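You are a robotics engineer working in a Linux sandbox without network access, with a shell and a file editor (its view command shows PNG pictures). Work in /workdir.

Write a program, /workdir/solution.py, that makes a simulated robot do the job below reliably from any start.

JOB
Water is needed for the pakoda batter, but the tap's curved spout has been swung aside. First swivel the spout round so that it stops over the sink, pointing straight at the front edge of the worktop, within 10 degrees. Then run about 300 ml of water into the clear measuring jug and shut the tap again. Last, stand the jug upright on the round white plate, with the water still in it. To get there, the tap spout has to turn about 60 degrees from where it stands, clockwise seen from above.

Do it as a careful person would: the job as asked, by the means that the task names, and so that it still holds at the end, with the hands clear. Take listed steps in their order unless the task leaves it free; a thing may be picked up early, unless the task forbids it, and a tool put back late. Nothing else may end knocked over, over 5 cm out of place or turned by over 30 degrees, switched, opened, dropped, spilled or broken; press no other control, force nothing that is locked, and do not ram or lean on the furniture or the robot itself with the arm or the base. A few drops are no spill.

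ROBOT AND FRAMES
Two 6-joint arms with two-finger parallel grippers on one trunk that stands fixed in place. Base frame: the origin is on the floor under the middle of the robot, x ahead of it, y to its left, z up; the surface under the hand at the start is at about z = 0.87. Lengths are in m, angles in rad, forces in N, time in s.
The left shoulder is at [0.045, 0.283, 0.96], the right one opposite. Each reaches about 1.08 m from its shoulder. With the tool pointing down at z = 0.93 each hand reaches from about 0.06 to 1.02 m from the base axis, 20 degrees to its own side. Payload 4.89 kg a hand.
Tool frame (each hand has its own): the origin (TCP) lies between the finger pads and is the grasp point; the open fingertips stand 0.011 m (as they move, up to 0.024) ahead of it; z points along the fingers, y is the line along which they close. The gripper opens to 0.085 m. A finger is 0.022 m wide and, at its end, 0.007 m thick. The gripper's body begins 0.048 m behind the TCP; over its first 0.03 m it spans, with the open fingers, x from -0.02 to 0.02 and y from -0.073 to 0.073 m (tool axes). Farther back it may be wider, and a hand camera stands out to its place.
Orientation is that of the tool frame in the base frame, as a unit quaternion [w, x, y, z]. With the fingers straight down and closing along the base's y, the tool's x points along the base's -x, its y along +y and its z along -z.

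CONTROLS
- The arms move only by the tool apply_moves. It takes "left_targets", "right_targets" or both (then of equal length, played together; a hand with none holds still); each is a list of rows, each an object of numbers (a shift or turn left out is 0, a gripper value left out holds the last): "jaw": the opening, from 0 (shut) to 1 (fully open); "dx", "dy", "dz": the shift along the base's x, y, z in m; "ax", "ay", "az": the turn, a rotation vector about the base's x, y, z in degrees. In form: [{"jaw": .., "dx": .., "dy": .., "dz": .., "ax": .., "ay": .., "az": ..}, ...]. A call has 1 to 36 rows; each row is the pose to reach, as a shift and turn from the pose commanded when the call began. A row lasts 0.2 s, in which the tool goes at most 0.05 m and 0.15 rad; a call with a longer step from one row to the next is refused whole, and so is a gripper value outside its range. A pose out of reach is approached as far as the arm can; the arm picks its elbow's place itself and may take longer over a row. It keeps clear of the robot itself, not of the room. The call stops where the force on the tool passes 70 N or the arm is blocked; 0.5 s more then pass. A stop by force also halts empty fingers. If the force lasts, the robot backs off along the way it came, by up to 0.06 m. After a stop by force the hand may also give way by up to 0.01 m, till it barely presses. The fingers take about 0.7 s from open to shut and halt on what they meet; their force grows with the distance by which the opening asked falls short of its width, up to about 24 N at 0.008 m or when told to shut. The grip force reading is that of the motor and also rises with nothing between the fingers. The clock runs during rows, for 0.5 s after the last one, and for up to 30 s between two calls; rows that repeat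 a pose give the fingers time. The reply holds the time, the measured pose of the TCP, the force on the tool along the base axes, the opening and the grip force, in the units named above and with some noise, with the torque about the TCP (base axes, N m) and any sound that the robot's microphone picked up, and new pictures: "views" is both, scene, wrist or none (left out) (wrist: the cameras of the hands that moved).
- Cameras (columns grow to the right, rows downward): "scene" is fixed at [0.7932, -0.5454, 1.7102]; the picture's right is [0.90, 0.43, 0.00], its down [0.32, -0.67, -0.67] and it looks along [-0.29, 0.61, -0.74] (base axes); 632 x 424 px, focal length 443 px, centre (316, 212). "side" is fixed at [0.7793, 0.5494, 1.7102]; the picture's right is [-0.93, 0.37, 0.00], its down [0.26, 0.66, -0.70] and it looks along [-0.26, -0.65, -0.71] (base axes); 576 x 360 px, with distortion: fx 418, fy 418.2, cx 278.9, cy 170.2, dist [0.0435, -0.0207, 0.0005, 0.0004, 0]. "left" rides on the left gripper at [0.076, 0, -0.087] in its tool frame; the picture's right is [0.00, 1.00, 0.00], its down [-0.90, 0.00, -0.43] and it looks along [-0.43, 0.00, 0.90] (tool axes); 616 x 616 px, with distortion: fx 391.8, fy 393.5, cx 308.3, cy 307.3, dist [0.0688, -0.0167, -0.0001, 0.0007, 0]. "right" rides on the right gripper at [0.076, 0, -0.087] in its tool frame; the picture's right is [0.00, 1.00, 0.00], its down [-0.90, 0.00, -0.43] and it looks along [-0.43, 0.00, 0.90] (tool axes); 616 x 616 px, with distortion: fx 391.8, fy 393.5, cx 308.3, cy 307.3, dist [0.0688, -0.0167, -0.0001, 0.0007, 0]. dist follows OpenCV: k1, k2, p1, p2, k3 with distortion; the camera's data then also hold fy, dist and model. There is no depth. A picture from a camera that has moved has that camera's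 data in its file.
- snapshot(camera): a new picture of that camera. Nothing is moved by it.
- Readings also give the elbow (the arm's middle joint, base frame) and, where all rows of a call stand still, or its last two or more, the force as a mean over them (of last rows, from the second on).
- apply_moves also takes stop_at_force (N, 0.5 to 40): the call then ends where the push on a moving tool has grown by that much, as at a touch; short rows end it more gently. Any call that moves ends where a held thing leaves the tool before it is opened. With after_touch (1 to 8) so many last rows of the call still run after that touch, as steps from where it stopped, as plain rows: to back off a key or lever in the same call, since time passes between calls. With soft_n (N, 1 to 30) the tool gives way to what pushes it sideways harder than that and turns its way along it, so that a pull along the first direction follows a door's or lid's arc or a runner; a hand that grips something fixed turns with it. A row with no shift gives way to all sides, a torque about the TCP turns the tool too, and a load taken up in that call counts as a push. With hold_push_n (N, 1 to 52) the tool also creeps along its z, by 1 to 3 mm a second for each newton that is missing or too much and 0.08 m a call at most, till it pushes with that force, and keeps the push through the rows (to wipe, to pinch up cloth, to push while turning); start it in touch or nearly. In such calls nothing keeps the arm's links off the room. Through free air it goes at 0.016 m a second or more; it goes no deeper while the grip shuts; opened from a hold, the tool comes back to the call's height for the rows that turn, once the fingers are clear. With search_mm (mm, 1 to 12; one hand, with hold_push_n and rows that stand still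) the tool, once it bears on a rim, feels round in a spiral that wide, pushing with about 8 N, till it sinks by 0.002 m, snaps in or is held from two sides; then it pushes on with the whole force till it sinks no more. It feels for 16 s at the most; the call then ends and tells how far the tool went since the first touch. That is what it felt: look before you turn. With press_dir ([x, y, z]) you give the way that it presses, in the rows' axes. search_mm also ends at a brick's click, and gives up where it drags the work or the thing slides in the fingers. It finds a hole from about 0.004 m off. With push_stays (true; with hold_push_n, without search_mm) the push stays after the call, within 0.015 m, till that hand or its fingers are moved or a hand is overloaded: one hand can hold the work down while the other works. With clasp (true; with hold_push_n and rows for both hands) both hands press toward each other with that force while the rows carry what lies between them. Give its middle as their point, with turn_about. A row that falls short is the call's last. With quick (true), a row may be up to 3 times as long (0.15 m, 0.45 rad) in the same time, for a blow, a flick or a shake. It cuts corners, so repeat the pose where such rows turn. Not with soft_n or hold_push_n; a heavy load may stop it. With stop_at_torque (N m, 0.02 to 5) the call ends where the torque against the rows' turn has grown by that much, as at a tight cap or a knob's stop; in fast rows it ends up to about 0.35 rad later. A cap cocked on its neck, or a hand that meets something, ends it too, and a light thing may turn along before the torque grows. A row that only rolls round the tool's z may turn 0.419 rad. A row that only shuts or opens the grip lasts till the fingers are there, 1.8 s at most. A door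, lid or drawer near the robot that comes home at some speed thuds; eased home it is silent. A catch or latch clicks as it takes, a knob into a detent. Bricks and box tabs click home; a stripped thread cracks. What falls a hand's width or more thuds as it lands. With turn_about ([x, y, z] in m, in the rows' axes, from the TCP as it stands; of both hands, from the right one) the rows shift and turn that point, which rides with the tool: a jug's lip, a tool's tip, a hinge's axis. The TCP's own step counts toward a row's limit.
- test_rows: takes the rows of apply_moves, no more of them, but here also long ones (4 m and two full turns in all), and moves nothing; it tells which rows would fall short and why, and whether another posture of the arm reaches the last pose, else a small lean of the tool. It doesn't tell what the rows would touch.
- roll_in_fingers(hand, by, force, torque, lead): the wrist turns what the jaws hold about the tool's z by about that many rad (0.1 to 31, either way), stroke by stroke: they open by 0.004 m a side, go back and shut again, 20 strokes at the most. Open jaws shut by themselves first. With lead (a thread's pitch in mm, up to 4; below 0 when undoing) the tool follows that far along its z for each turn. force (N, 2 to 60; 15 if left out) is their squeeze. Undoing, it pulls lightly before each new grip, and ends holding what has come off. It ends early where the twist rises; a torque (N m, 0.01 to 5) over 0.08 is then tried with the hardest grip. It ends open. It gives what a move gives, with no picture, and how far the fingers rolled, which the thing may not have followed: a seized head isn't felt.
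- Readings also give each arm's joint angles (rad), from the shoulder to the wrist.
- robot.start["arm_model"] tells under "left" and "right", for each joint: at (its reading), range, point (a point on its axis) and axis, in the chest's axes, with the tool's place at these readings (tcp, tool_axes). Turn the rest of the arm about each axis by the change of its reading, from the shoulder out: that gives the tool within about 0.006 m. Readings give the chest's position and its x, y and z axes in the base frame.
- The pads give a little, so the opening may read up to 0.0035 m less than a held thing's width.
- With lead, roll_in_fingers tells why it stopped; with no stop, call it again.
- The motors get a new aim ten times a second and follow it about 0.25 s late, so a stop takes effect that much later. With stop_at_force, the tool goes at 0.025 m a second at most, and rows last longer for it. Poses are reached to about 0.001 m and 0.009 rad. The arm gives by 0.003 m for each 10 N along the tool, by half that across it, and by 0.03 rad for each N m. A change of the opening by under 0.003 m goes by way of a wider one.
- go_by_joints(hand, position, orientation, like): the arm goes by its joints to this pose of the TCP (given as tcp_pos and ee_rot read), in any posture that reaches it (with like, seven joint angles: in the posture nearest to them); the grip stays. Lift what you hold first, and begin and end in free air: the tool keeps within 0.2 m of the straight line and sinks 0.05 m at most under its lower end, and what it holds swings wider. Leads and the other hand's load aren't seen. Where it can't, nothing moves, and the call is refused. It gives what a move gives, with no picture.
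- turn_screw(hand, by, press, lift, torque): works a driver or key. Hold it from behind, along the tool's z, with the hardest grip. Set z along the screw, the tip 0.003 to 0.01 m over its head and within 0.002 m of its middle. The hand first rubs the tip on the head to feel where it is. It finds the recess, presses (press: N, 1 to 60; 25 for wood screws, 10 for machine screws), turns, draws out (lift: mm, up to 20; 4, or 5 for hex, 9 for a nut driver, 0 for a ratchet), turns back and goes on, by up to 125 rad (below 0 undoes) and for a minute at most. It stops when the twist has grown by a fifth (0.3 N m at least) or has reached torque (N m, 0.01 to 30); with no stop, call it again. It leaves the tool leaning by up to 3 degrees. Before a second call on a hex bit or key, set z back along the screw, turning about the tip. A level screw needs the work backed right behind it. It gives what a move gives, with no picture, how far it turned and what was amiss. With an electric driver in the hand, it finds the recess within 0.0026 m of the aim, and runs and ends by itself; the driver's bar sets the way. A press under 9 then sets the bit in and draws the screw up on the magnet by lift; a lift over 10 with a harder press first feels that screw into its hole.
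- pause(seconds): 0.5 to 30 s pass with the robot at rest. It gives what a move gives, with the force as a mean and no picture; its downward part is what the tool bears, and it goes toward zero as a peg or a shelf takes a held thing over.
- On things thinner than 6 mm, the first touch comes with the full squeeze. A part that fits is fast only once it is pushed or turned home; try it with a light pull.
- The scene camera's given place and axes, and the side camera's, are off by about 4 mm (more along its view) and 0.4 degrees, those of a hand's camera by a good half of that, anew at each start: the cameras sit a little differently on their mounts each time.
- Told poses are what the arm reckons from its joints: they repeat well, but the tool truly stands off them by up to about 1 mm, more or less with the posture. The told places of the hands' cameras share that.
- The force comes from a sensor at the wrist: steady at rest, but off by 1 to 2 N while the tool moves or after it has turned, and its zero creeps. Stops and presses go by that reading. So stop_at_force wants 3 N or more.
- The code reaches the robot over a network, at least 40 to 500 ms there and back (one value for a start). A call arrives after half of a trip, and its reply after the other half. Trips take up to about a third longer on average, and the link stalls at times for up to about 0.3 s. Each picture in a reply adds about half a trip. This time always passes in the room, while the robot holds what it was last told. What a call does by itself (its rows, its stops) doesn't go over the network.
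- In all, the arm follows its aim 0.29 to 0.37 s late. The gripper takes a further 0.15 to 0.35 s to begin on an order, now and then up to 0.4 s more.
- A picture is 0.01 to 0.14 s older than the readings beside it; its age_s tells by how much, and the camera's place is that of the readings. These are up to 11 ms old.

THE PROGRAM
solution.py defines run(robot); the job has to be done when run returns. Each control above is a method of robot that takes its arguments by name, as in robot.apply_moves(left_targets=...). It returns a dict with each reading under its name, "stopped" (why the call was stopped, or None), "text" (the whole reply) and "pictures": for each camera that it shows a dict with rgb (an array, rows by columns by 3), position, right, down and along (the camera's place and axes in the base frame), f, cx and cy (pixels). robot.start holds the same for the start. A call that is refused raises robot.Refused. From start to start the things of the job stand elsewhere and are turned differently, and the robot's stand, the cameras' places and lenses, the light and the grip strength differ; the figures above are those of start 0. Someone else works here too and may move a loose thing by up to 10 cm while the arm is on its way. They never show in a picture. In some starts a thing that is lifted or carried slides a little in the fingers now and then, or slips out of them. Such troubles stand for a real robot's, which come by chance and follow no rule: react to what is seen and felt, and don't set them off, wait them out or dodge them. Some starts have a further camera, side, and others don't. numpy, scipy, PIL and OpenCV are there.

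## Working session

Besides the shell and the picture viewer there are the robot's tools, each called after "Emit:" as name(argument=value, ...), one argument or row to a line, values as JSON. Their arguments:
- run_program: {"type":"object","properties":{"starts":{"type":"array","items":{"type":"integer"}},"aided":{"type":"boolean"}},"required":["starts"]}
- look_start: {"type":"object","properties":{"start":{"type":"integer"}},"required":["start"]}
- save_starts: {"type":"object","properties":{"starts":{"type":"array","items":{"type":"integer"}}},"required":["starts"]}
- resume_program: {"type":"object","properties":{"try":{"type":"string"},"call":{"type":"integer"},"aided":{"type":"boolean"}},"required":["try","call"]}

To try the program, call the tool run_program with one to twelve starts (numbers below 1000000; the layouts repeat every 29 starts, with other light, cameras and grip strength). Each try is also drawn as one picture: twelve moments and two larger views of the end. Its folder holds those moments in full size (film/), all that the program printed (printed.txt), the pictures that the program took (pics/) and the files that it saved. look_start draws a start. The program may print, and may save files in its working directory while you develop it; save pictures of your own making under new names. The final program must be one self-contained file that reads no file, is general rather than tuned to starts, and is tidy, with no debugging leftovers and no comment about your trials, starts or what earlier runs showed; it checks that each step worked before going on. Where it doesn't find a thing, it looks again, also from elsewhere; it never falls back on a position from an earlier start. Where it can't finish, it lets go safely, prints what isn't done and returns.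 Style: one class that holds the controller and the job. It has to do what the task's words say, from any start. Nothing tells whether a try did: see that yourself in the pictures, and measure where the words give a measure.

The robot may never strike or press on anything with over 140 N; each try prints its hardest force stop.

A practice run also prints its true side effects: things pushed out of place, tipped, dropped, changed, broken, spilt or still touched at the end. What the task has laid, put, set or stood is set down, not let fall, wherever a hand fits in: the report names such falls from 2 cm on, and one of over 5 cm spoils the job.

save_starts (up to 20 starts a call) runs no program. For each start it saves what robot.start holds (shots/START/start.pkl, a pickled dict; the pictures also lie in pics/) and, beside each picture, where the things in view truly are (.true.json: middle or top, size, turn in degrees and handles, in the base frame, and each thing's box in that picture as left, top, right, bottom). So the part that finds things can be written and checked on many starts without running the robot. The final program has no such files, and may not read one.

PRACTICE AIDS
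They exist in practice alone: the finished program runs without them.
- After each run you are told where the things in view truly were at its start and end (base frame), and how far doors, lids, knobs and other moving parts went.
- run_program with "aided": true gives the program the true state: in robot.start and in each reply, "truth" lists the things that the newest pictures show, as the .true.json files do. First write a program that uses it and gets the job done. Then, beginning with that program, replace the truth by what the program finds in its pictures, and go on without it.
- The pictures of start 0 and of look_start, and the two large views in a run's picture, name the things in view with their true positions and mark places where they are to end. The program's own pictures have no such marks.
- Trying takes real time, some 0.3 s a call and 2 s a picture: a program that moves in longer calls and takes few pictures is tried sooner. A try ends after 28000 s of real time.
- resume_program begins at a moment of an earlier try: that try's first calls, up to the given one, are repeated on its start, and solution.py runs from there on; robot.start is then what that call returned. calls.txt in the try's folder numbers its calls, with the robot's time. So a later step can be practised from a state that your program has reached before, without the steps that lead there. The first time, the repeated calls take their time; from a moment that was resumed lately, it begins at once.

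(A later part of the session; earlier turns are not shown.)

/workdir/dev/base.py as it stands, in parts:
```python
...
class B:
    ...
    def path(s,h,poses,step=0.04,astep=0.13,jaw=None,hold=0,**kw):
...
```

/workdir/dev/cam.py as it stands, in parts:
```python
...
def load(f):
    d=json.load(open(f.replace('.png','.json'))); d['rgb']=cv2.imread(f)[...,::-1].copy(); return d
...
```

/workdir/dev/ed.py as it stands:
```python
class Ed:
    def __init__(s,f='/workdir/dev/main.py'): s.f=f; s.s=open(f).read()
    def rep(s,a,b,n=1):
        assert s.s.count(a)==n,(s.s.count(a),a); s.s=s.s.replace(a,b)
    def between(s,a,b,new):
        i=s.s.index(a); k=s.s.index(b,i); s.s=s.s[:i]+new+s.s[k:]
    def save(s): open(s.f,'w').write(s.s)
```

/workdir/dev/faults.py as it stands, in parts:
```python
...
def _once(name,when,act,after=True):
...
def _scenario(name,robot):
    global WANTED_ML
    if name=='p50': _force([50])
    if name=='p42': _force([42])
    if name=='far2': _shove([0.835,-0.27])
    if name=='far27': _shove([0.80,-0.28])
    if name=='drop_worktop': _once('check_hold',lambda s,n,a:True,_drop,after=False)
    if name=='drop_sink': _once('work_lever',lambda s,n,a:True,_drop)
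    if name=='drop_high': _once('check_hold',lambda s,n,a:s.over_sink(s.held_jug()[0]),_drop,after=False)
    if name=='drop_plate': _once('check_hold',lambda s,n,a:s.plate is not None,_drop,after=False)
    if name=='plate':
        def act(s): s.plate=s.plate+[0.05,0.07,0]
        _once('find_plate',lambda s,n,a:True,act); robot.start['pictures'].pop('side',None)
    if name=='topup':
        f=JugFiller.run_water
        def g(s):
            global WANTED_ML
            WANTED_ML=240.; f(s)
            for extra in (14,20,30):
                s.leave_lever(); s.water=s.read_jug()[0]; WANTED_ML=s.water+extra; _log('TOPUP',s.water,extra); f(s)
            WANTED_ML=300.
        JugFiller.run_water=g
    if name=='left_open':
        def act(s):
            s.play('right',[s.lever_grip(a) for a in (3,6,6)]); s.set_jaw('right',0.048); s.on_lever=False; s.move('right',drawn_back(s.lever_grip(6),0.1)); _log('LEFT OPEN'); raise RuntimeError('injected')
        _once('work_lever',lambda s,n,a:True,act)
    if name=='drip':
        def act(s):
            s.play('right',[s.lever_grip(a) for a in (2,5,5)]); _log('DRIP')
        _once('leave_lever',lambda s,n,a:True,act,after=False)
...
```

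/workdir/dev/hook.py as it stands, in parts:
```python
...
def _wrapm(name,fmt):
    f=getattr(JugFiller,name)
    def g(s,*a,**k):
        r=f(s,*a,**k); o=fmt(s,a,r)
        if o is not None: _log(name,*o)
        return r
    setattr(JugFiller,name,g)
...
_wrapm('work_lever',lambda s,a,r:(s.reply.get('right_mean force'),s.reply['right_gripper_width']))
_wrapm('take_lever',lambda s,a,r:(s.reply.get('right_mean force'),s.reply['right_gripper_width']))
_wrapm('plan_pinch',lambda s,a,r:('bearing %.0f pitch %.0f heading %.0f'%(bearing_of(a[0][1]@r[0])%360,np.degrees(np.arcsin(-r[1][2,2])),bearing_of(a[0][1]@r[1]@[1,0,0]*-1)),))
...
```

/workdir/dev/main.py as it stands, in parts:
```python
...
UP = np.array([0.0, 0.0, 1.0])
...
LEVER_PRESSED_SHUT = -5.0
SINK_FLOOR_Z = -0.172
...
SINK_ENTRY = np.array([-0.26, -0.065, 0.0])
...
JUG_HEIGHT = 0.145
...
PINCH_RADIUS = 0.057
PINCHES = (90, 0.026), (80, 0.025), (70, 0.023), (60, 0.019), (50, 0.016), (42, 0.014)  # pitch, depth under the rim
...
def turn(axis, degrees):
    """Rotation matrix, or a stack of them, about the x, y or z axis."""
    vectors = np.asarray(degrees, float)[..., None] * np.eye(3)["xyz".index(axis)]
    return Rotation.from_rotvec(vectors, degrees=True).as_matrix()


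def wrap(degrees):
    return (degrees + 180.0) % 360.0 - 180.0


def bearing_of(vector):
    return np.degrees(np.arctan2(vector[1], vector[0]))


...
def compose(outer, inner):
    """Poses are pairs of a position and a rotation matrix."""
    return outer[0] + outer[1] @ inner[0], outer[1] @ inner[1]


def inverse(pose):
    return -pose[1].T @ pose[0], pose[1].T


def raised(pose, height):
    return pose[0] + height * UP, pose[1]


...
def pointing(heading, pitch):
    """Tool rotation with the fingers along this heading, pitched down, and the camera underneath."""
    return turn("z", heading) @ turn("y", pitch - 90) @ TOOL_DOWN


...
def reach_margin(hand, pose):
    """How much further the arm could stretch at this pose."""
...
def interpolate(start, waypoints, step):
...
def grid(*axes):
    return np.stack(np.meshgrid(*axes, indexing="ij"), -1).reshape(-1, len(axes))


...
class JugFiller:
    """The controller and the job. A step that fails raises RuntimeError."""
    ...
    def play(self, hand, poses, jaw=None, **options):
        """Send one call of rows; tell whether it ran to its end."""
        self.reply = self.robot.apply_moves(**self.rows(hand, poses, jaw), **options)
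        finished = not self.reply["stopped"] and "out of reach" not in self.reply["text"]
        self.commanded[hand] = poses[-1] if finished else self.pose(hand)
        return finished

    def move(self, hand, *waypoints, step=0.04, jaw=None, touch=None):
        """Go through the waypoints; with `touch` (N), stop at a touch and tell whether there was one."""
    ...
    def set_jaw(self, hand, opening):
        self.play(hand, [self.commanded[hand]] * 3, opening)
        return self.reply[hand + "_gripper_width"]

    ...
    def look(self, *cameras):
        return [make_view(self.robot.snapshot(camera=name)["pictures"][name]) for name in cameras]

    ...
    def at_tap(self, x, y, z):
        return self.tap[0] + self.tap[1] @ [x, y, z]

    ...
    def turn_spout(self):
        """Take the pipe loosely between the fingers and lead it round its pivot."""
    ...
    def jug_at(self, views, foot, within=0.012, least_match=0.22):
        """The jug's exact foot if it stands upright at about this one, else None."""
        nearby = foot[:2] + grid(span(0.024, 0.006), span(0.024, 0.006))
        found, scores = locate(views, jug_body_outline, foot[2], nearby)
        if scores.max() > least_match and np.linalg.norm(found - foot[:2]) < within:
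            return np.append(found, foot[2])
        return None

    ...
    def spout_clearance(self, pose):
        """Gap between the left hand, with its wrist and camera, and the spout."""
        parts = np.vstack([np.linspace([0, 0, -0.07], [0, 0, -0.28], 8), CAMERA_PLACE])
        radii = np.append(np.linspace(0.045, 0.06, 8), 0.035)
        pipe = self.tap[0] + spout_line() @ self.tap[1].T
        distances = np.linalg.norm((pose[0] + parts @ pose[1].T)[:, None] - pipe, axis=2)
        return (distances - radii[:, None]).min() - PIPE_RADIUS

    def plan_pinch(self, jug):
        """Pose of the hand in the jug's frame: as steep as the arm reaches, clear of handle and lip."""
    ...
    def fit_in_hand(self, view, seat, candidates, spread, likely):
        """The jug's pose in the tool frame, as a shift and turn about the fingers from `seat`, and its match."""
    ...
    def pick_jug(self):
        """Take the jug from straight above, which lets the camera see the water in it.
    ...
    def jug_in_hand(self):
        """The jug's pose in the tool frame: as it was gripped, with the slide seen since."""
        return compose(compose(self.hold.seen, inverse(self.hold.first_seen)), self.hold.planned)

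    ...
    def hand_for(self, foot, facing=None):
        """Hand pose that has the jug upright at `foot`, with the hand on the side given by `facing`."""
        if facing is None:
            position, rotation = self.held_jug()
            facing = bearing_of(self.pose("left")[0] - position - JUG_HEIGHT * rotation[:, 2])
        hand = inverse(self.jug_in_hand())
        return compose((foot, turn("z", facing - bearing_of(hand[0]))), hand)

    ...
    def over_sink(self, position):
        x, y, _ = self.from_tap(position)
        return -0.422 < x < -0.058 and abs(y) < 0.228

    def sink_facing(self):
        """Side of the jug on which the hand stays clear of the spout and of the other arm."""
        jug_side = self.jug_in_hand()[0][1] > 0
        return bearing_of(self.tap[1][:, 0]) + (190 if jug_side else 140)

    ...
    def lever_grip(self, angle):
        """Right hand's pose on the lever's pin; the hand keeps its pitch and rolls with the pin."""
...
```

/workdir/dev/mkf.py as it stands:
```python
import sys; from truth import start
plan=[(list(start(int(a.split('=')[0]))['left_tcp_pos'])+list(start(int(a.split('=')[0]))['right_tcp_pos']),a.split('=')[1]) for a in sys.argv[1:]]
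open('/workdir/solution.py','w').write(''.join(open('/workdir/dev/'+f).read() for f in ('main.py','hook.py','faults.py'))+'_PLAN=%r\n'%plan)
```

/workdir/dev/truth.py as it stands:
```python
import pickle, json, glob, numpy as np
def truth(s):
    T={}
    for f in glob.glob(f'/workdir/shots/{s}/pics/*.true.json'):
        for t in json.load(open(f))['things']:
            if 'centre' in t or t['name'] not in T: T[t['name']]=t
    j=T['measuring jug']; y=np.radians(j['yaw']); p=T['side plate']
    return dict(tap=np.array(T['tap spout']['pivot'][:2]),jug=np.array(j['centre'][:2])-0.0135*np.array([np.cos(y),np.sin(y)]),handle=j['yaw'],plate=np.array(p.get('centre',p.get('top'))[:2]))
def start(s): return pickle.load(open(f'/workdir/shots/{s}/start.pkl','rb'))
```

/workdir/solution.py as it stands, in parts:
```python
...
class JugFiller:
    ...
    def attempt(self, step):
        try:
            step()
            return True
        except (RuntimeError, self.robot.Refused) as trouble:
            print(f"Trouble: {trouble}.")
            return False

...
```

```bash
cd /workdir/dev; cat > t20.py <<'E'
import sys; sys.path.insert(0,'/workdir/dev')
import main; from main import *
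from truth import truth
import collections
class R: start={'pictures':{}, 'left_ee_rot':[0,0,1,0],'right_ee_rot':[0,0,1,0],'left_tcp_pos':[0,0,0],'right_tcp_pos':[0,0,0]}
rng=np.random.default_rng(0)
base=JugFiller.spout_clearance
def plan(j,jug):
    try:
        p=j.plan_pinch(jug); h=compose(jug,p); return round(np.degrees(np.arcsin(-h[1][2,2]))),h
    except RuntimeError: return None,None
C=collections.defaultdict(collections.Counter); CL=[]
for s in range(29):
    try: T=truth(s)
    except Exception as e: print(s,'no truth'); continue
    j=JugFiller(R); j.tap=(np.array([*T['tap'],0.87]),np.eye(3))
    out=[]
    for k in range(6):
        a=rng.uniform(0,2*np.pi); d=0 if k==0 else rng.uniform(0.03,0.1)
        jug=(np.array([*(T['jug']+d*np.array([np.cos(a),np.sin(a)])),0.87]),turn('z',T['handle']))
        if k==5: jug=(j.at_tap(*SINK_ENTRY+SINK_FLOOR_Z*UP),turn('z',rng.uniform(0,360)))
        p,h=plan(j,jug)
        cl=[round(base(j,raised(h,z))*1000) for z in (0,0.07,0.14)] if h else None
        C['as is' if k==0 else 'sink' if k==5 else 'shoved'][p]+=1
        out.append((p,cl and min(cl[:2]),cl and cl[2]))
    print(s,T['tap'].round(2),T['jug'].round(2),out)
print(dict(C))
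E
timeout 550 python3 t20.py
```

```text
0 [0.91 0.2 ] [ 0.71 -0.13] [(86, 213, 220), (86, 182, 191), (79, 187, 187), (79, 229, 230), (86, 261, 266), (86, 7, 13)]
1 [0.91 0.16] [ 0.71 -0.19] [(86, 224, 242), (70, 192, 208), (86, 143, 160), (86, 241, 259), (86, 205, 224), (86, 72, 60)]
2 [0.96 0.16] [ 0.8  -0.18] [(70, 201, 204), (86, 180, 190), (50, 140, 191), (60, 242, 276), (79, 180, 186), (86, 101, 101)]
3 [0.86 0.2 ] [ 0.7  -0.19] [(86, 255, 274), (60, 282, 312), (86, 207, 217), (86, 194, 210), (86, 208, 227), (86, 37, 42)]
4 [0.86 0.2 ] [ 0.71 -0.15] [(86, 220, 239), (70, 282, 303), (86, 124, 144), (86, 208, 226), (86, 168, 188), (86, 7, 13)]
5 [0.96 0.16] [ 0.8  -0.18] [(70, 210, 219), (70, 181, 187), (70, 243, 249), (60, 243, 254), (50, 212, 226), (86, 101, 101)]
6 [0.96 0.26] [ 0.78 -0.1 ] [(86, 224, 242), (70, 236, 252), (86, 194, 213), (60, 210, 230), (86, 210, 230), (86, 99, 99)]
7 [0.91 0.16] [ 0.71 -0.19] [(86, 222, 239), (70, 285, 303), (70, 221, 238), (70, 300, 318), (79, 228, 238), (86, 101, 101)]
8 [0.91 0.26] [ 0.73 -0.07] [(86, 209, 216), (79, 209, 206), (86, 240, 241), (86, 124, 133), (86, 208, 208), (86, 101, 101)]
9 [0.86 0.2 ] [ 0.69 -0.17] [(86, 246, 251), (79, 305, 308), (79, 225, 221), (79, 231, 227), (86, 325, 332), (86, 13, 19)]
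10 [0.91 0.16] [ 0.73 -0.23] [(70, 262, 265), (86, 269, 278), (79, 273, 278), (86, 159, 165), (79, 213, 217), (86, 7, 13)]
11 [0.91 0.2 ] [ 0.74 -0.14] [(86, 207, 212), (86, 249, 257), (86, 258, 267), (86, 287, 293), (86, 242, 250), (86, 72, 60)]
12 [0.91 0.16] [ 0.71 -0.19] [(86, 223, 230), (79, 227, 231), (70, 274, 277), (79, 246, 250), (86, 212, 221), (86, 87, 86)]
13 [0.86 0.16] [ 0.67 -0.18] [(86, 195, 214), (86, 126, 146), (86, 171, 190), (86, 179, 194), (70, 190, 215), (86, 101, 101)]
14 [0.91 0.2 ] [ 0.69 -0.15] [(86, 255, 262), (86, 280, 288), (86, 214, 217), (86, 164, 172), (79, 283, 286), (86, 96, 97)]
15 [0.86 0.16] [ 0.68 -0.19] [(86, 227, 233), (86, 209, 216), (79, 290, 294), (86, 173, 179), (70, 254, 261), (86, 7, 13)]
16 [0.91 0.16] [ 0.75 -0.21] [(70, 236, 246), (60, 171, 186), (79, 260, 267), (50, 334, 340), (79, 277, 284), (86, 87, 86)]
17 [0.91 0.2 ] [ 0.68 -0.16] [(86, 236, 255), (86, 307, 326), (86, 216, 233), (86, 292, 310), (86, 216, 236), (86, 101, 101)]
18 [0.86 0.26] [ 0.71 -0.08] [(86, 200, 218), (86, 194, 213), (86, 303, 321), (86, 173, 192), (86, 168, 187), (86, 80, 73)]
19 [0.86 0.2 ] [ 0.65 -0.17] [(86, 239, 259), (86, 177, 192), (86, 238, 254), (86, 278, 297), (86, 268, 284), (86, 7, 13)]
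20 [0.86 0.16] [ 0.7  -0.19] [(86, 225, 241), (70, 230, 243), (86, 222, 238), (86, 267, 285), (79, 241, 250), (86, 101, 101)]
21 [0.86 0.26] [ 0.7 -0.1] [(86, 214, 233), (86, 274, 293), (86, 297, 305), (86, 217, 218), (79, 297, 315), (86, 92, 93)]
22 [0.91 0.16] [ 0.67 -0.2 ] [(86, 224, 231), (86, 274, 283), (86, 173, 179), (70, 218, 221), (79, 245, 250), (86, 7, 13)]
23 [0.91 0.2 ] [ 0.72 -0.17] [(86, 235, 240), (86, 275, 284), (70, 254, 260), (70, 330, 336), (86, 303, 311), (86, 98, 98)]
24 [0.96 0.16] [ 0.76 -0.17] [(79, 198, 211), (70, 160, 173), (70, 162, 176), (86, 181, 199), (79, 220, 234), (86, 101, 101)]
25 [0.86 0.26] [ 0.69 -0.15] [(86, 265, 285), (86, 284, 304), (86, 344, 363), (79, 335, 349), (70, 353, 372), (86, 101, 101)]
26 [0.91 0.2 ] [ 0.64 -0.17] [(86, 315, 323), (86, 329, 337), (86, 239, 247), (86, 282, 291), (86, 285, 290), (86, 19, 25)]
27 [0.91 0.16] [ 0.75 -0.21] [(70, 218, 224), (86, 186, 189), (70, 270, 277), (86, 169, 178), (79, 164, 166), (86, 101, 101)]
28 [0.91 0.2 ] [ 0.73 -0.15] [(86, 216, 221), (86, 256, 263), (86, 236, 242), (79, 303, 307), (86, 280, 286), (86, 19, 25)]
{'as is': Counter({86: 23, 70: 5, 79: 1}), 'shoved': Counter({86: 66, 79: 23, 70: 19, 60: 5, 50: 3}), 'sink': Counter({86: 29})}
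```

```bash
cd /workdir/dev; cat > t21.py <<'E'
import sys; sys.path.insert(0,'/workdir/dev')
import main; from main import *
from truth import truth
import collections
class R: start={'pictures':{}, 'left_ee_rot':[0,0,1,0],'right_ee_rot':[0,0,1,0],'left_tcp_pos':[0,0,0],'right_tcp_pos':[0,0,0]}
def info(j,jug):
    p=j.plan_pinch(jug); h=compose(jug,p)
    return p,'pitch %d bearing %d heading %d clear %d'%(round(np.degrees(np.arcsin(-h[1][2,2]))),bearing_of(h[0]-jug[0])%360,bearing_of(-h[1][:,0]),1000*min(j.spout_clearance(raised(h,z)) for z in (0,0.07)))
for s in (2,5,10,16,24,27):
    T=truth(s); j=JugFiller(R); j.tap=(np.array([*T['tap'],0.87]),np.eye(3))
    jug=(np.array([*T['jug'],0.87]),turn('z',T['handle']))
    p,a=info(j,jug); j.hold=SimpleNamespace(planned=inverse(p),first_seen=inverse(p),seen=inverse(p))
    foot=j.at_tap(*SINK_ENTRY+SINK_FLOOR_Z*UP); h=j.hand_for(foot,j.sink_facing()); J=compose(h,j.jug_in_hand())
    print(s,a,'| in sink clear',round(1000*j.spout_clearance(h)),round(1000*j.spout_clearance(raised(h,0.2))),'handle',round(bearing_of(J[1][:,0])),'|',info(j,J)[1])
for a in range(0,360,15):
    print(a,info(j,(foot,turn('z',a)))[1])
E
timeout 550 python3 t21.py
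```

```text
2 pitch 70 bearing 185 heading -86 clear 200 | in sink clear 90 87 handle -97 | pitch 86 bearing 185 heading -85 clear 91
5 pitch 70 bearing 95 heading 6 clear 209 | in sink clear 130 84 handle -102 | pitch 86 bearing 180 heading -90 clear 89
10 pitch 70 bearing 190 heading -81 clear 261 | in sink clear 90 87 handle 91 | pitch 86 bearing 195 heading -75 clear 96
16 pitch 70 bearing 95 heading 6 clear 235 | in sink clear 130 84 handle -99 | pitch 86 bearing 185 heading -85 clear 91
24 pitch 79 bearing 95 heading 5 clear 197 | in sink clear 95 74 handle 29 | pitch 86 bearing 104 heading 14 clear 19
27 pitch 70 bearing 180 heading -91 clear 217 | in sink clear 90 87 handle -101 | pitch 86 bearing 185 heading -85 clear 91
0 pitch 86 bearing 95 heading 5 clear 6
15 pitch 86 bearing 95 heading 5 clear 6
30 pitch 86 bearing 104 heading 15 clear 19
45 pitch 86 bearing 120 heading 29 clear 37
60 pitch 86 bearing 165 heading -105 clear 79
75 pitch 86 bearing 179 heading -90 clear 89
90 pitch 86 bearing 195 heading -75 clear 96
105 pitch 86 bearing 210 heading -60 clear 100
120 pitch 86 bearing 225 heading -45 clear 101
135 pitch 86 bearing 229 heading -40 clear 100
150 pitch 86 bearing 230 heading -40 clear 100
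165 pitch 86 bearing 229 heading -40 clear 100
180 pitch 86 bearing 95 heading 5 clear 6
195 pitch 86 bearing 95 heading 5 clear 6
210 pitch 86 bearing 104 heading 15 clear 19
225 pitch 86 bearing 119 heading 29 clear 37
240 pitch 86 bearing 165 heading -105 clear 79
255 pitch 86 bearing 179 heading -90 clear 89
270 pitch 86 bearing 195 heading -75 clear 96
285 pitch 86 bearing 209 heading -60 clear 100
300 pitch 86 bearing 224 heading -45 clear 101
315 pitch 86 bearing 229 heading -40 clear 100
330 pitch 86 bearing 229 heading -40 clear 100
345 pitch 86 bearing 229 heading -40 clear 100
```

```bash
cd /workdir/dev; python3 - <<'E'
from ed import Ed
e=Ed()
e.between("    def plan_pinch(self, jug):","    def fit_in_hand(",'''    def plan_pinch(self, jug):
        """Pose of the hand in the jug's frame: as steep as the arm reaches, clear of handle, lip and spout."""
        handle = bearing_of(jug[1][:, 0])
        bearings = np.arange(60, 280 if self.over_sink(jug[0]) else 235, 5)
        for pitch, depth in PINCHES:
            choices = []
            for bearing, side in grid(bearings, [1, -1]):
                free_wall = abs(wrap(2 * (bearing - handle))) / 2
                heading = wrap(bearing + 90 * side)
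                at_wall = np.array([PINCH_RADIUS, 0, JUG_HEIGHT - depth]), turn("y", 4) @ pointing(90 * side, pitch)
                hand = compose((jug[0], turn("z", bearing)), at_wall)
                margin = reach_margin("left", raised(hand, 0.07))
                gap = min(self.spout_clearance(raised(hand, height)) for height in (0.0, 0.07, 0.14))
                if free_wall >= 52 and -140 <= heading <= 60 and margin > 0.02 and gap > 0.005:
                    merit = (1000 * min(margin, 0.05) + 500 * min(gap, 0.08)
                             - 0.1 * abs(heading + 40) + 0.3 * min(free_wall, 75))
                    choices.append((merit, compose(inverse(jug), hand)))
            if choices:
                return max(choices, key=lambda choice: choice[0])[1]
        raise RuntimeError("the jug stands out of the left hand's reach")

''')
e.save()
E
timeout 550 python3 t21.py
```

```text
2 pitch 70 bearing 185 heading -86 clear 200 | in sink clear 90 87 handle -97 | pitch 86 bearing 185 heading -85 clear 91
5 pitch 70 bearing 95 heading 6 clear 209 | in sink clear 130 84 handle -102 | pitch 86 bearing 180 heading -90 clear 89
10 pitch 70 bearing 190 heading -81 clear 261 | in sink clear 90 87 handle 91 | pitch 86 bearing 195 heading -75 clear 96
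16 pitch 70 bearing 95 heading 6 clear 235 | in sink clear 130 84 handle -99 | pitch 86 bearing 185 heading -85 clear 91
24 pitch 79 bearing 95 heading 5 clear 197 | in sink clear 95 74 handle 29 | pitch 86 bearing 275 heading 4 clear 83
27 pitch 70 bearing 180 heading -91 clear 217 | in sink clear 90 87 handle -101 | pitch 86 bearing 185 heading -85 clear 91
0 pitch 86 bearing 255 heading -15 clear 94
15 pitch 86 bearing 270 heading 0 clear 86
30 pitch 86 bearing 275 heading 4 clear 83
45 pitch 86 bearing 170 heading -100 clear 83
60 pitch 86 bearing 170 heading -100 clear 83
75 pitch 86 bearing 179 heading -90 clear 89
90 pitch 86 bearing 195 heading -75 clear 96
105 pitch 86 bearing 210 heading -60 clear 100
120 pitch 86 bearing 225 heading -45 clear 101
135 pitch 86 bearing 229 heading -40 clear 100
150 pitch 86 bearing 230 heading -40 clear 100
165 pitch 86 bearing 240 heading -30 clear 99
180 pitch 86 bearing 255 heading -15 clear 94
195 pitch 86 bearing 270 heading 0 clear 86
210 pitch 86 bearing 275 heading 4 clear 83
225 pitch 86 bearing 169 heading -100 clear 83
240 pitch 86 bearing 170 heading -100 clear 83
255 pitch 86 bearing 179 heading -90 clear 89
270 pitch 86 bearing 195 heading -75 clear 96
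285 pitch 86 bearing 209 heading -60 clear 100
300 pitch 86 bearing 224 heading -45 clear 101
315 pitch 86 bearing 229 heading -40 clear 100
330 pitch 86 bearing 229 heading -40 clear 100
345 pitch 86 bearing 240 heading -30 clear 99
```

```bash
cd /workdir/dev; python3 - <<'E'
from ed import Ed
e=Ed()
# flat grips judge depth less well
e.rep('''        in_place = not self.move("left", hand, touch=6) and self.jug_at(self.look("left"), jug[0]) is not None
        if in_place and 0.002 < self.set_jaw("left", 0) < 0.012:
''','''        leeway = 0.012 / hand[1][2, 2] ** 2  # a leaning camera judges the distance less well
        in_place = not self.move("left", hand, touch=6) and self.jug_at(self.look("left"), jug[0], leeway) is not None
        if in_place and 0.002 < self.set_jaw("left", 0) < 0.012:
''')
# lever press
e.rep('''LEVER_PRESSED_SHUT = -5.0
''','')
e.rep('''        self.on_lever = False
        self.tap_was_opened = False
''','''        self.on_lever = False
        self.lever_home = -5.0  # aim that presses the lever against its stop
        self.tap_was_opened = False
''')
e.rep('''[*angles, 0.0] + [LEVER_PRESSED_SHUT] * 3]''','''[*angles, 0.0] + [self.lever_home] * 3]''')
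e.rep('''            raise RuntimeError("the lever's stroke was cut short")

    def press_lever_shut(self):
        self.play("right", interpolate(self.commanded["right"], [self.lever_grip(LEVER_PRESSED_SHUT)] * 3, 0.01))
''','''            raise RuntimeError("the lever's stroke was cut short")
        if not self.lever_is_home():
            self.press_lever_shut()

    def lever_is_home(self):
        return self.reply["right_ft_force"] @ self.tap[1][:, 0] < -9

    def press_lever_shut(self):
        """Press a little further each time, until the lever's stop is felt."""
        for angle in self.lever_home - np.array([0.0, 2.0, 4.0]):
            self.play("right", interpolate(self.commanded["right"], [self.lever_grip(angle)] * 3, 0.01))
            if self.lever_is_home():
                self.lever_home = angle
                return
''')
e.rep('''            rising = None not in (before, after) and after - before > 7
''','''            rising = None not in (before, after) and after - before > 7
            if after is not None and after > self.water + 25:
                self.water = after
''')
e.rep('''    def turn_spout(self):
        """Take the pipe loosely between the fingers and lead it round its pivot."""
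''','''    def turn_spout(self, good_enough):
        """Take the pipe loosely between the fingers and lead it round its pivot, unless it stands well."""
''')
e.rep('''            if abs(angle) <= 4:
                break
''','''            if abs(angle) <= good_enough:
                break
''')
e.rep('''        if abs(angle) > 7:
            raise RuntimeError(f"the spout still stands {angle:.0f} degrees off")
''','''        self.done["turn the spout"] = abs(angle) <= 8
        if not self.done["turn the spout"]:
            raise RuntimeError(f"the spout still stands {angle:.0f} degrees off")
''')
e.rep('''        self.turn_spout()
        self.done["turn the spout"] = True
        self.pick_jug()
''','''        self.turn_spout(good_enough=4)
        self.pick_jug()
''')
e.save()
E
sed -n '/def do_job/,$p' main.py; grep -n "right_ft_force" main.py; python3 - <<'E'
import pickle
r=pickle.load(open('/workdir/runs/015_start5/rec.pkl','rb'))
print(type(r[5]['last']['right_ft_force']), r[25]['last'].keys())
E
```

```text
    def do_job(self):
        """Do the steps in their order, as far as they are not found done already."""
        if self.tap is None:
            self.find_tap()
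        self.turn_spout(good_enough=4)
        self.pick_jug()
        if self.tap_was_opened:
            self.water = self.read_jug()[0] or 0.0
        if self.water < WANTED_ML - 25:
            self.done["run 300 ml into the jug"] = False
            self.fill_jug()
        self.done["run 300 ml into the jug"] = abs(self.water - WANTED_ML) < 40
        self.stand_jug_on_plate()
        self.done["stand the jug on the plate"] = True

    def attempt(self, step):
        try:
            step()
            return True
        except (RuntimeError, self.robot.Refused) as trouble:
            print(f"Trouble: {trouble}.")
            return False

    def run(self):
        for _ in range(4):
            if self.attempt(self.do_job):
                break
            self.attempt(self.put_jug_aside)
            self.attempt(self.shut_tap_if_in_doubt)
            if self.hold is not None or self.on_lever:
                break
        left_over = [step for step, done in self.done.items() if not done]
        print("Not done: " + ", ".join(left_over) + "." if left_over else "The job is done.")


def run(robot):
    JugFiller(robot).run()
810:        return self.reply["right_ft_force"] @ self.tap[1][:, 0] < -9
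<class 'list'> dict_keys(['stopped', 'text', 'time_s', 'left_tcp_pos', 'left_ee_rot', 'left_ft_force', 'left_ft_torque', 'left_gripper_width', 'left_finger_force', 'left_joint angles', 'left_elbow', 'right_tcp_pos', 'right_ee_rot', 'right_ft_force', 'right_ft_torque', 'right_gripper_width', 'right_finger_force', 'right_joint angles', 'right_elbow', "left joints allow a turn about the tool's z of", 'chest position', 'chest axes'])
```

```bash
cd /workdir/dev; python3 - <<'E'
from ed import Ed
e=Ed()
e.rep('''    def attempt(self, step):
        try:
            step()
''','''    def attempt(self, step, **arguments):
        try:
            step(**arguments)
''')
e.rep('''            if self.attempt(self.do_job):
                break
''','''            if self.attempt(self.do_job):
                self.attempt(self.turn_spout, good_enough=8)
                break
''')
e.save()
s=open('faults.py').read()
s=s.replace("    if name=='drip':","""    if name=='weak':
        _once('take_lever',lambda s,n,a:True,lambda s:setattr(s,'lever_home',-1.0))
    if name=='drip':""")
open('faults.py','w').write(s)
s=open('hook.py').read()
s=s.replace("_wrapm('take_lever'","_wrapm('lever_is_home',lambda s,a,r:(r,s.reply['right_ft_force'],s.lever_home))\n_wrapm('take_lever'")
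open('hook.py','w').write(s)
E
python3 mkf.py 2=p42 3=weak 27=far27; cd ..; python3 -c "import solution"; grep -n "while " solution.py
```

```text
402:        self.hold = None        # how the jug sits in the left hand, while it does
464:        while reach_margin(hand, camera_pose(eye, target)) < 0.02:
```

Emit:
run_program(
  starts=[2,3,24,27],
  aided=true,
)

```text
start 2: the program ran to its end; ended at 210 s after 127 calls; force stops 0; side effects: none; picture: runs/016_start2/film.png
truly, at the start (base frame, m): tap spout middle [0.921, 0.088, 1.142], turned to 60.0 degrees (shut 0.0, open 60.0); measuring jug middle [0.793, -0.197, 0.942], turned -102.0 degrees; side plate top [0.55, -0.21, 0.876], turned -90.0 degrees
truly, at the end (base frame, m): tap spout middle [0.882, 0.157, 1.142], turned to -1.4 degrees (shut 0.0, open 60.0); measuring jug middle [0.55, -0.224, 0.949], turned -91.0 degrees; side plate top [0.55, -0.21, 0.876], turned -90.0 degrees; side plate middle [0.55, -0.21, 0.88], turned -90.0 degrees; used bowl middle [0.61, 0.63, 0.904], turned -90.0 degrees
truly, parts that move: tap spout turns from 0 (shut) to 60 (open) degrees: 60 at the start, -1.4 to 60 on the way, -1.4 at the end; tap lever turns from 0 (shut) to 40 (open) degrees: 0 at the start, 0 to 0.7 on the way, -0 at the end; kitchen scale tare button slides from 0 (shut) to 2 (open) mm: -0 at the start, -0 to -0 on the way, -0 at the end
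scenario p42
The spout stands -1.5 degrees from straight.
The jug holds about 300 ml and the tap is shut.
The jug stands on the plate.
The spout stands -1.5 degrees from straight.
The job is done.

start 3: the program ran to its end; ended at 151 s after 100 calls; force stops 0; side effects: none; picture: runs/016_start3/film.png
truly, at the start (base frame, m): tap spout middle [0.821, 0.138, 1.142], turned to 60.0 degrees (shut 0.0, open 60.0); measuring jug middle [0.691, -0.183, 0.942], turned 153.0 degrees; side plate top [0.423, -0.151, 0.876], turned 87.0 degrees; side plate middle [0.423, -0.151, 0.88], turned 87.0 degrees; lid middle [0.84, -0.15, 1.109], turned -90.0 degrees; bottle of washing-up liquid middle [0.84, -0.15, 0.994], turned -90.0 degrees
truly, at the end (base frame, m): tap spout middle [0.782, 0.205, 1.142], turned to 0.2 degrees (shut 0.0, open 60.0); measuring jug middle [0.41, -0.155, 0.949], turned -164.0 degrees; side plate middle [0.423, -0.151, 0.88], turned 87.0 degrees; used bowl middle [0.51, 0.68, 0.904], turned -90.0 degrees
truly, parts that move: tap spout turns from 0 (shut) to 60 (open) degrees: 60 at the start, 0.2 to 60 on the way, 0.2 at the end; tap lever turns from 0 (shut) to 40 (open) degrees: 0 at the start, 0 to 1.7 on the way, 1.5 at the end; kitchen scale tare button slides from 0 (shut) to 2 (open) mm: -0 at the start, -0 to -0 on the way, -0 at the end
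scenario weak
The spout stands 0.0 degrees from straight.
The jug holds about 317 ml and the tap is shut.
The jug stands on the plate.
The spout stands 0.0 degrees from straight.
The job is done.

start 24: the program ran to its end; ended at 162 s after 112 calls; force stops 0; side effects: none; picture: runs/016_start24/film.png
truly, at the start (base frame, m): tap spout middle [0.921, 0.088, 1.142], turned to 60.0 degrees (shut 0.0, open 60.0); measuring jug middle [0.777, -0.172, 0.942], turned -16.0 degrees; side plate top [0.55, -0.21, 0.876], turned -90.0 degrees; side plate middle [0.55, -0.21, 0.88], turned -90.0 degrees
truly, at the end (base frame, m): tap spout middle [0.882, 0.157, 1.142], turned to -1.2 degrees (shut 0.0, open 60.0); measuring jug middle [0.559, -0.221, 0.949], turned -49.0 degrees; side plate top [0.55, -0.21, 0.876], turned -90.0 degrees; side plate middle [0.55, -0.21, 0.88], turned -90.0 degrees; used bowl middle [0.61, 0.63, 0.904], turned -90.0 degrees
truly, parts that move: tap spout turns from 0 (shut) to 60 (open) degrees: 60 at the start, -1.2 to 60 on the way, -1.2 at the end; tap lever turns from 0 (shut) to 40 (open) degrees: 0 at the start, 0 to 0.4 on the way, 0 at the end; kitchen scale tare button slides from 0 (shut) to 2 (open) mm: -0 at the start, -0 to -0 on the way, -0 at the end
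The spout stands -1.5 degrees from straight.
The jug holds about 292 ml and the tap is shut.
The jug stands on the plate.
The spout stands -1.5 degrees from straight.
The job is done.

start 27: the program ran to its end; ended at 576 s after 496 calls; force stops 0; side effects: none; picture: runs/016_start27/film.png
truly, at the start (base frame, m): tap spout middle [0.871, 0.088, 1.142], turned to 60.0 degrees (shut 0.0, open 60.0); measuring jug middle [0.745, -0.225, 0.942], turned -111.0 degrees; side plate top [0.5, -0.21, 0.876], turned -90.0 degrees; side plate middle [0.5, -0.21, 0.88], turned -90.0 degrees
truly, at the end (base frame, m): tap spout middle [0.832, 0.155, 1.142], turned to 0.2 degrees (shut 0.0, open 60.0); measuring jug middle [0.793, -0.289, 0.942], turned -109.0 degrees; side plate top [0.5, -0.21, 0.876], turned -90.0 degrees; lid middle [0.89, -0.2, 1.109], turned -90.0 degrees; bottle of washing-up liquid middle [0.89, -0.2, 0.994], turned -90.0 degrees; kitchen scale tare button middle [0.834, -0.495, 0.889], slid to -0.0 (shut 0.0, open 0.002); kitchen scale middle [0.92, -0.44, 0.879], turned -90.0 degrees; side plate middle [0.5, -0.21, 0.88], turned -90.0 degrees
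truly, parts that move: tap spout turns from 0 (shut) to 60 (open) degrees: 60 at the start, -6.6 to 60 on the way, 0.2 at the end; tap lever turns from 0 (shut) to 40 (open) degrees: 0 at the start, 0 to 0 on the way, 0 at the end; kitchen scale tare button slides from 0 (shut) to 2 (open) mm: -0 at the start, -0 to -0 on the way, -0 at the end
scenario far27
The spout stands 0.0 degrees from straight.
Trouble: the jug could not be gripped.
The spout stands 0.0 degrees from straight.
Trouble: the jug could not be gripped.
The spout stands 0.0 degrees from straight.
Trouble: the jug could not be gripped.
The spout stands 0.0 degrees from straight.
Trouble: the jug could not be gripped.
Not done: run 300 ml into the jug, stand the jug on the plate.
```

```bash
cd /workdir; grep -h "lever\|water_in\|read_jug" runs/016_start3/log.txt; echo; grep -h "lever" runs/016_start2/log.txt runs/016_start24/log.txt; echo; head -60 runs/016_start27/log.txt
```

```text
[ 70.3] best_turn lever_outline 0.0 0.97
[ 72.5] water_in None
[ 72.5] read_jug weight 176
[ 79.9] take_lever [-1.56, 1.91, 0.05] 0.0122
[ 79.9] lever_angles 514 28
[ 87.1] lever_is_home True [-10.3, 1.6, 1.8] -1.0
[ 87.1] work_lever [-10.38, 1.55, 1.69] 0.0118
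[ 89.2] water_in 158
[ 89.2] read_jug weight 303
[ 89.2] lever_angles 461 25
[ 96.6] lever_is_home True [-10.8, 2.0, 1.1] -1.0
[ 96.6] work_lever [-10.83, 1.71, 0.83] 0.011
[ 98.7] water_in 317
[ 98.7] read_jug weight 516
[105.5] water_in 302
[105.5] read_jug weight 452
[105.5] best_turn lever_outline -1.0 1.0
[111.2] water_in 302
[111.2] read_jug weight 461

[118.5] best_turn lever_outline 0.0 0.99
[129.6] take_lever [-0.38, -3.31, -0.19] 0.0115
[129.6] lever_angles 514 28
[137.3] lever_is_home True [-18.1, -5.2, 0.3] -5.0
[137.3] work_lever [-17.31, -5.23, 0.41] 0.0111
[139.5] lever_angles 260 15
[145.7] lever_is_home True [-17.1, -4.0, 0.5] -5.0
[145.7] work_lever [-15.78, -4.15, 0.82] 0.0111
[156.2] best_turn lever_outline -1.0 0.98
[ 86.4] best_turn lever_outline -3.0 0.99
[ 96.2] take_lever [-0.36, -1.64, 1.07] 0.0118
[ 96.2] lever_angles 514 28
[103.4] lever_is_home True [-24.0, -5.9, 1.4] -5.0
[103.4] work_lever [-22.77, -5.69, 1.09] 0.011
[105.5] lever_angles 292 17
[111.2] lever_is_home True [-19.4, -3.6, 0.6] -5.0
[111.2] work_lever [-19.05, -3.94, 0.32] 0.011
[120.3] best_turn lever_outline -2.0 0.99

[  0.0] locate sink_outline 0.87 [ 0.9114  0.154  -0.0984] [0.67 0.33 0.53 0.53]
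[  5.3] locate sink_outline 0.87 [ 0.911   0.1546 -0.1295] [0.61 0.67 0.33 0.53 0.53]
[  9.8] best_turn spout_outline 60.0 0.6
[ 29.5] best_turn spout_outline 0.0 0.7
[ 35.8] locate jug_body_outline 0.87 [ 0.7501 -0.2118] [0.77 0.65 0.72 0.75]
[ 40.6] locate jug_body_outline 0.87 [ 0.7492 -0.2108] [0.74]
[ 40.6] best_turn jug_outline -112.0 0.76
[ 40.6] plan_pinch bearing 175 pitch 42 heading -99
[ 44.7] locate jug_body_outline 0.87 [ 0.7495 -0.2144] [0.35]
[ 44.7] locate jug_body_outline 0.87 [ 0.7497 -0.2123] [0.37]
[ 49.4] locate jug_body_outline 0.87 [ 0.7503 -0.2087] [0.26]
[ 51.8] fit_in_hand [-4. -4.  2.] [1. 1. 2.] 0.42 w 0.0101
[ 55.3] fit_in_hand [-1.  0.  1.] [1. 0. 0.] 0.37 w 0.0095
[ 55.3] fit_in_hand [-6. -0.  6.] [0. 1. 0.] 0.43 w 0.0095
[ 59.8] play left stopped in row 11 (left hand): the force on the tool changed by as much as was asked; the commanded pose now l [-0.1, -0.3, 0.3] []
[ 63.4] set_jug_down [ 0.8  -0.28  0.87] [ 0.8002 -0.2801  0.8702]
[ 67.9] SHOVED
[ 69.1] locate jug_body_outline 0.87 [ 0.7985 -0.2757] [0.62 0.6  0.76 0.7 ]
[ 74.0] locate jug_body_outline 0.87 [ 0.7982 -0.2752] [0.71]
[ 74.0] best_turn jug_outline -108.0 0.69
[ 74.0] plan_pinch bearing 195 pitch 50 heading -78
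[ 77.5] locate jug_body_outline 0.87 [ 0.7992 -0.2785] [0.32]
[ 77.5] locate jug_body_outline 0.87 [ 0.7986 -0.2767] [0.46]
[ 82.3] locate jug_body_outline 0.87 [ 0.816  -0.3467] [0.47]
[ 88.4] locate jug_body_outline 0.87 [ 0.7987 -0.2763] [0.62 0.2  0.75 0.22]
[ 92.4] locate jug_body_outline 0.87 [ 0.7976 -0.2752] [0.71]
[ 92.4] best_turn jug_outline -108.0 0.68
[ 92.4] plan_pinch bearing 195 pitch 50 heading -78
[ 96.3] locate jug_body_outline 0.87 [ 0.7991 -0.2792] [0.33]
[ 96.3] locate jug_body_outline 0.87 [ 0.799  -0.2785] [0.32]
[101.5] locate jug_body_outline 0.87 [ 0.8767 -0.5882] [0.31]
[107.6] locate jug_body_outline 0.87 [ 0.7983 -0.2766] [0.61 0.2  0.74 0.22]
[111.6] locate jug_body_outline 0.87 [ 0.7973 -0.2748] [0.7]
[111.6] best_turn jug_outline -108.0 0.67
[111.6] plan_pinch bearing 195 pitch 50 heading -78
[115.9] locate jug_body_outline 0.87 [ 0.7986 -0.2768] [0.36]
[120.6] locate jug_body_outline 0.87 [ 0.8049 -0.3026] [0.45]
[126.8] locate jug_body_outline 0.87 [ 0.7986 -0.2764] [0.6  0.2  0.75 0.23]
[130.8] locate jug_body_outline 0.87 [ 0.7978 -0.275 ] [0.69]
[130.8] best_turn jug_outline -108.0 0.67
[130.8] plan_pinch bearing 195 pitch 50 heading -78
[134.8] locate jug_body_outline 0.87 [ 0.7986 -0.2772] [0.34]
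[139.5] locate jug_body_outline 0.87 [ 0.8154 -0.346 ] [0.48]
[145.7] locate jug_body_outline 0.87 [ 0.7986 -0.2767] [0.62 0.22 0.76 0.21]
[149.8] locate jug_body_outline 0.87 [ 0.7975 -0.275 ] [0.71]
[149.8] best_turn jug_outline -108.0 0.67
[149.8] plan_pinch bearing 195 pitch 50 heading -78
[153.6] locate jug_body_outline 0.87 [ 0.7984 -0.277 ] [0.45]
[158.3] locate jug_body_outline 0.87 [ 0.8366 -0.4288] [0.48]
[164.7] locate jug_body_outline 0.87 [ 0.7987 -0.2766] [0.62 0.18 0.75 0.24]
[168.7] locate jug_body_outline 0.87 [ 0.7975 -0.2745] [0.71]
[168.7] best_turn jug_outline -108.0 0.67
[168.7] plan_pinch bearing 195 pitch 50 heading -78
[172.7] locate jug_body_outline 0.87 [ 0.7994 -0.2793] [0.34]
[172.7] locate jug_body_outline 0.87 [ 0.7994 -0.2791] [0.33]
[177.9] locate jug_body_outline 0.87 [ 0.824  -0.3798] [0.44]
[189.0] best_turn spout_outline -6.0 0.58
[207.8] best_turn spout_outline 0.0 0.69
[214.4] locate jug_body_outline 0.87 [ 0.7985 -0.2761] [0.6  0.61 0.76 0.7 ]
[219.9] locate jug_body_outline 0.87 [ 0.7982 -0.2751] [0.68]
```

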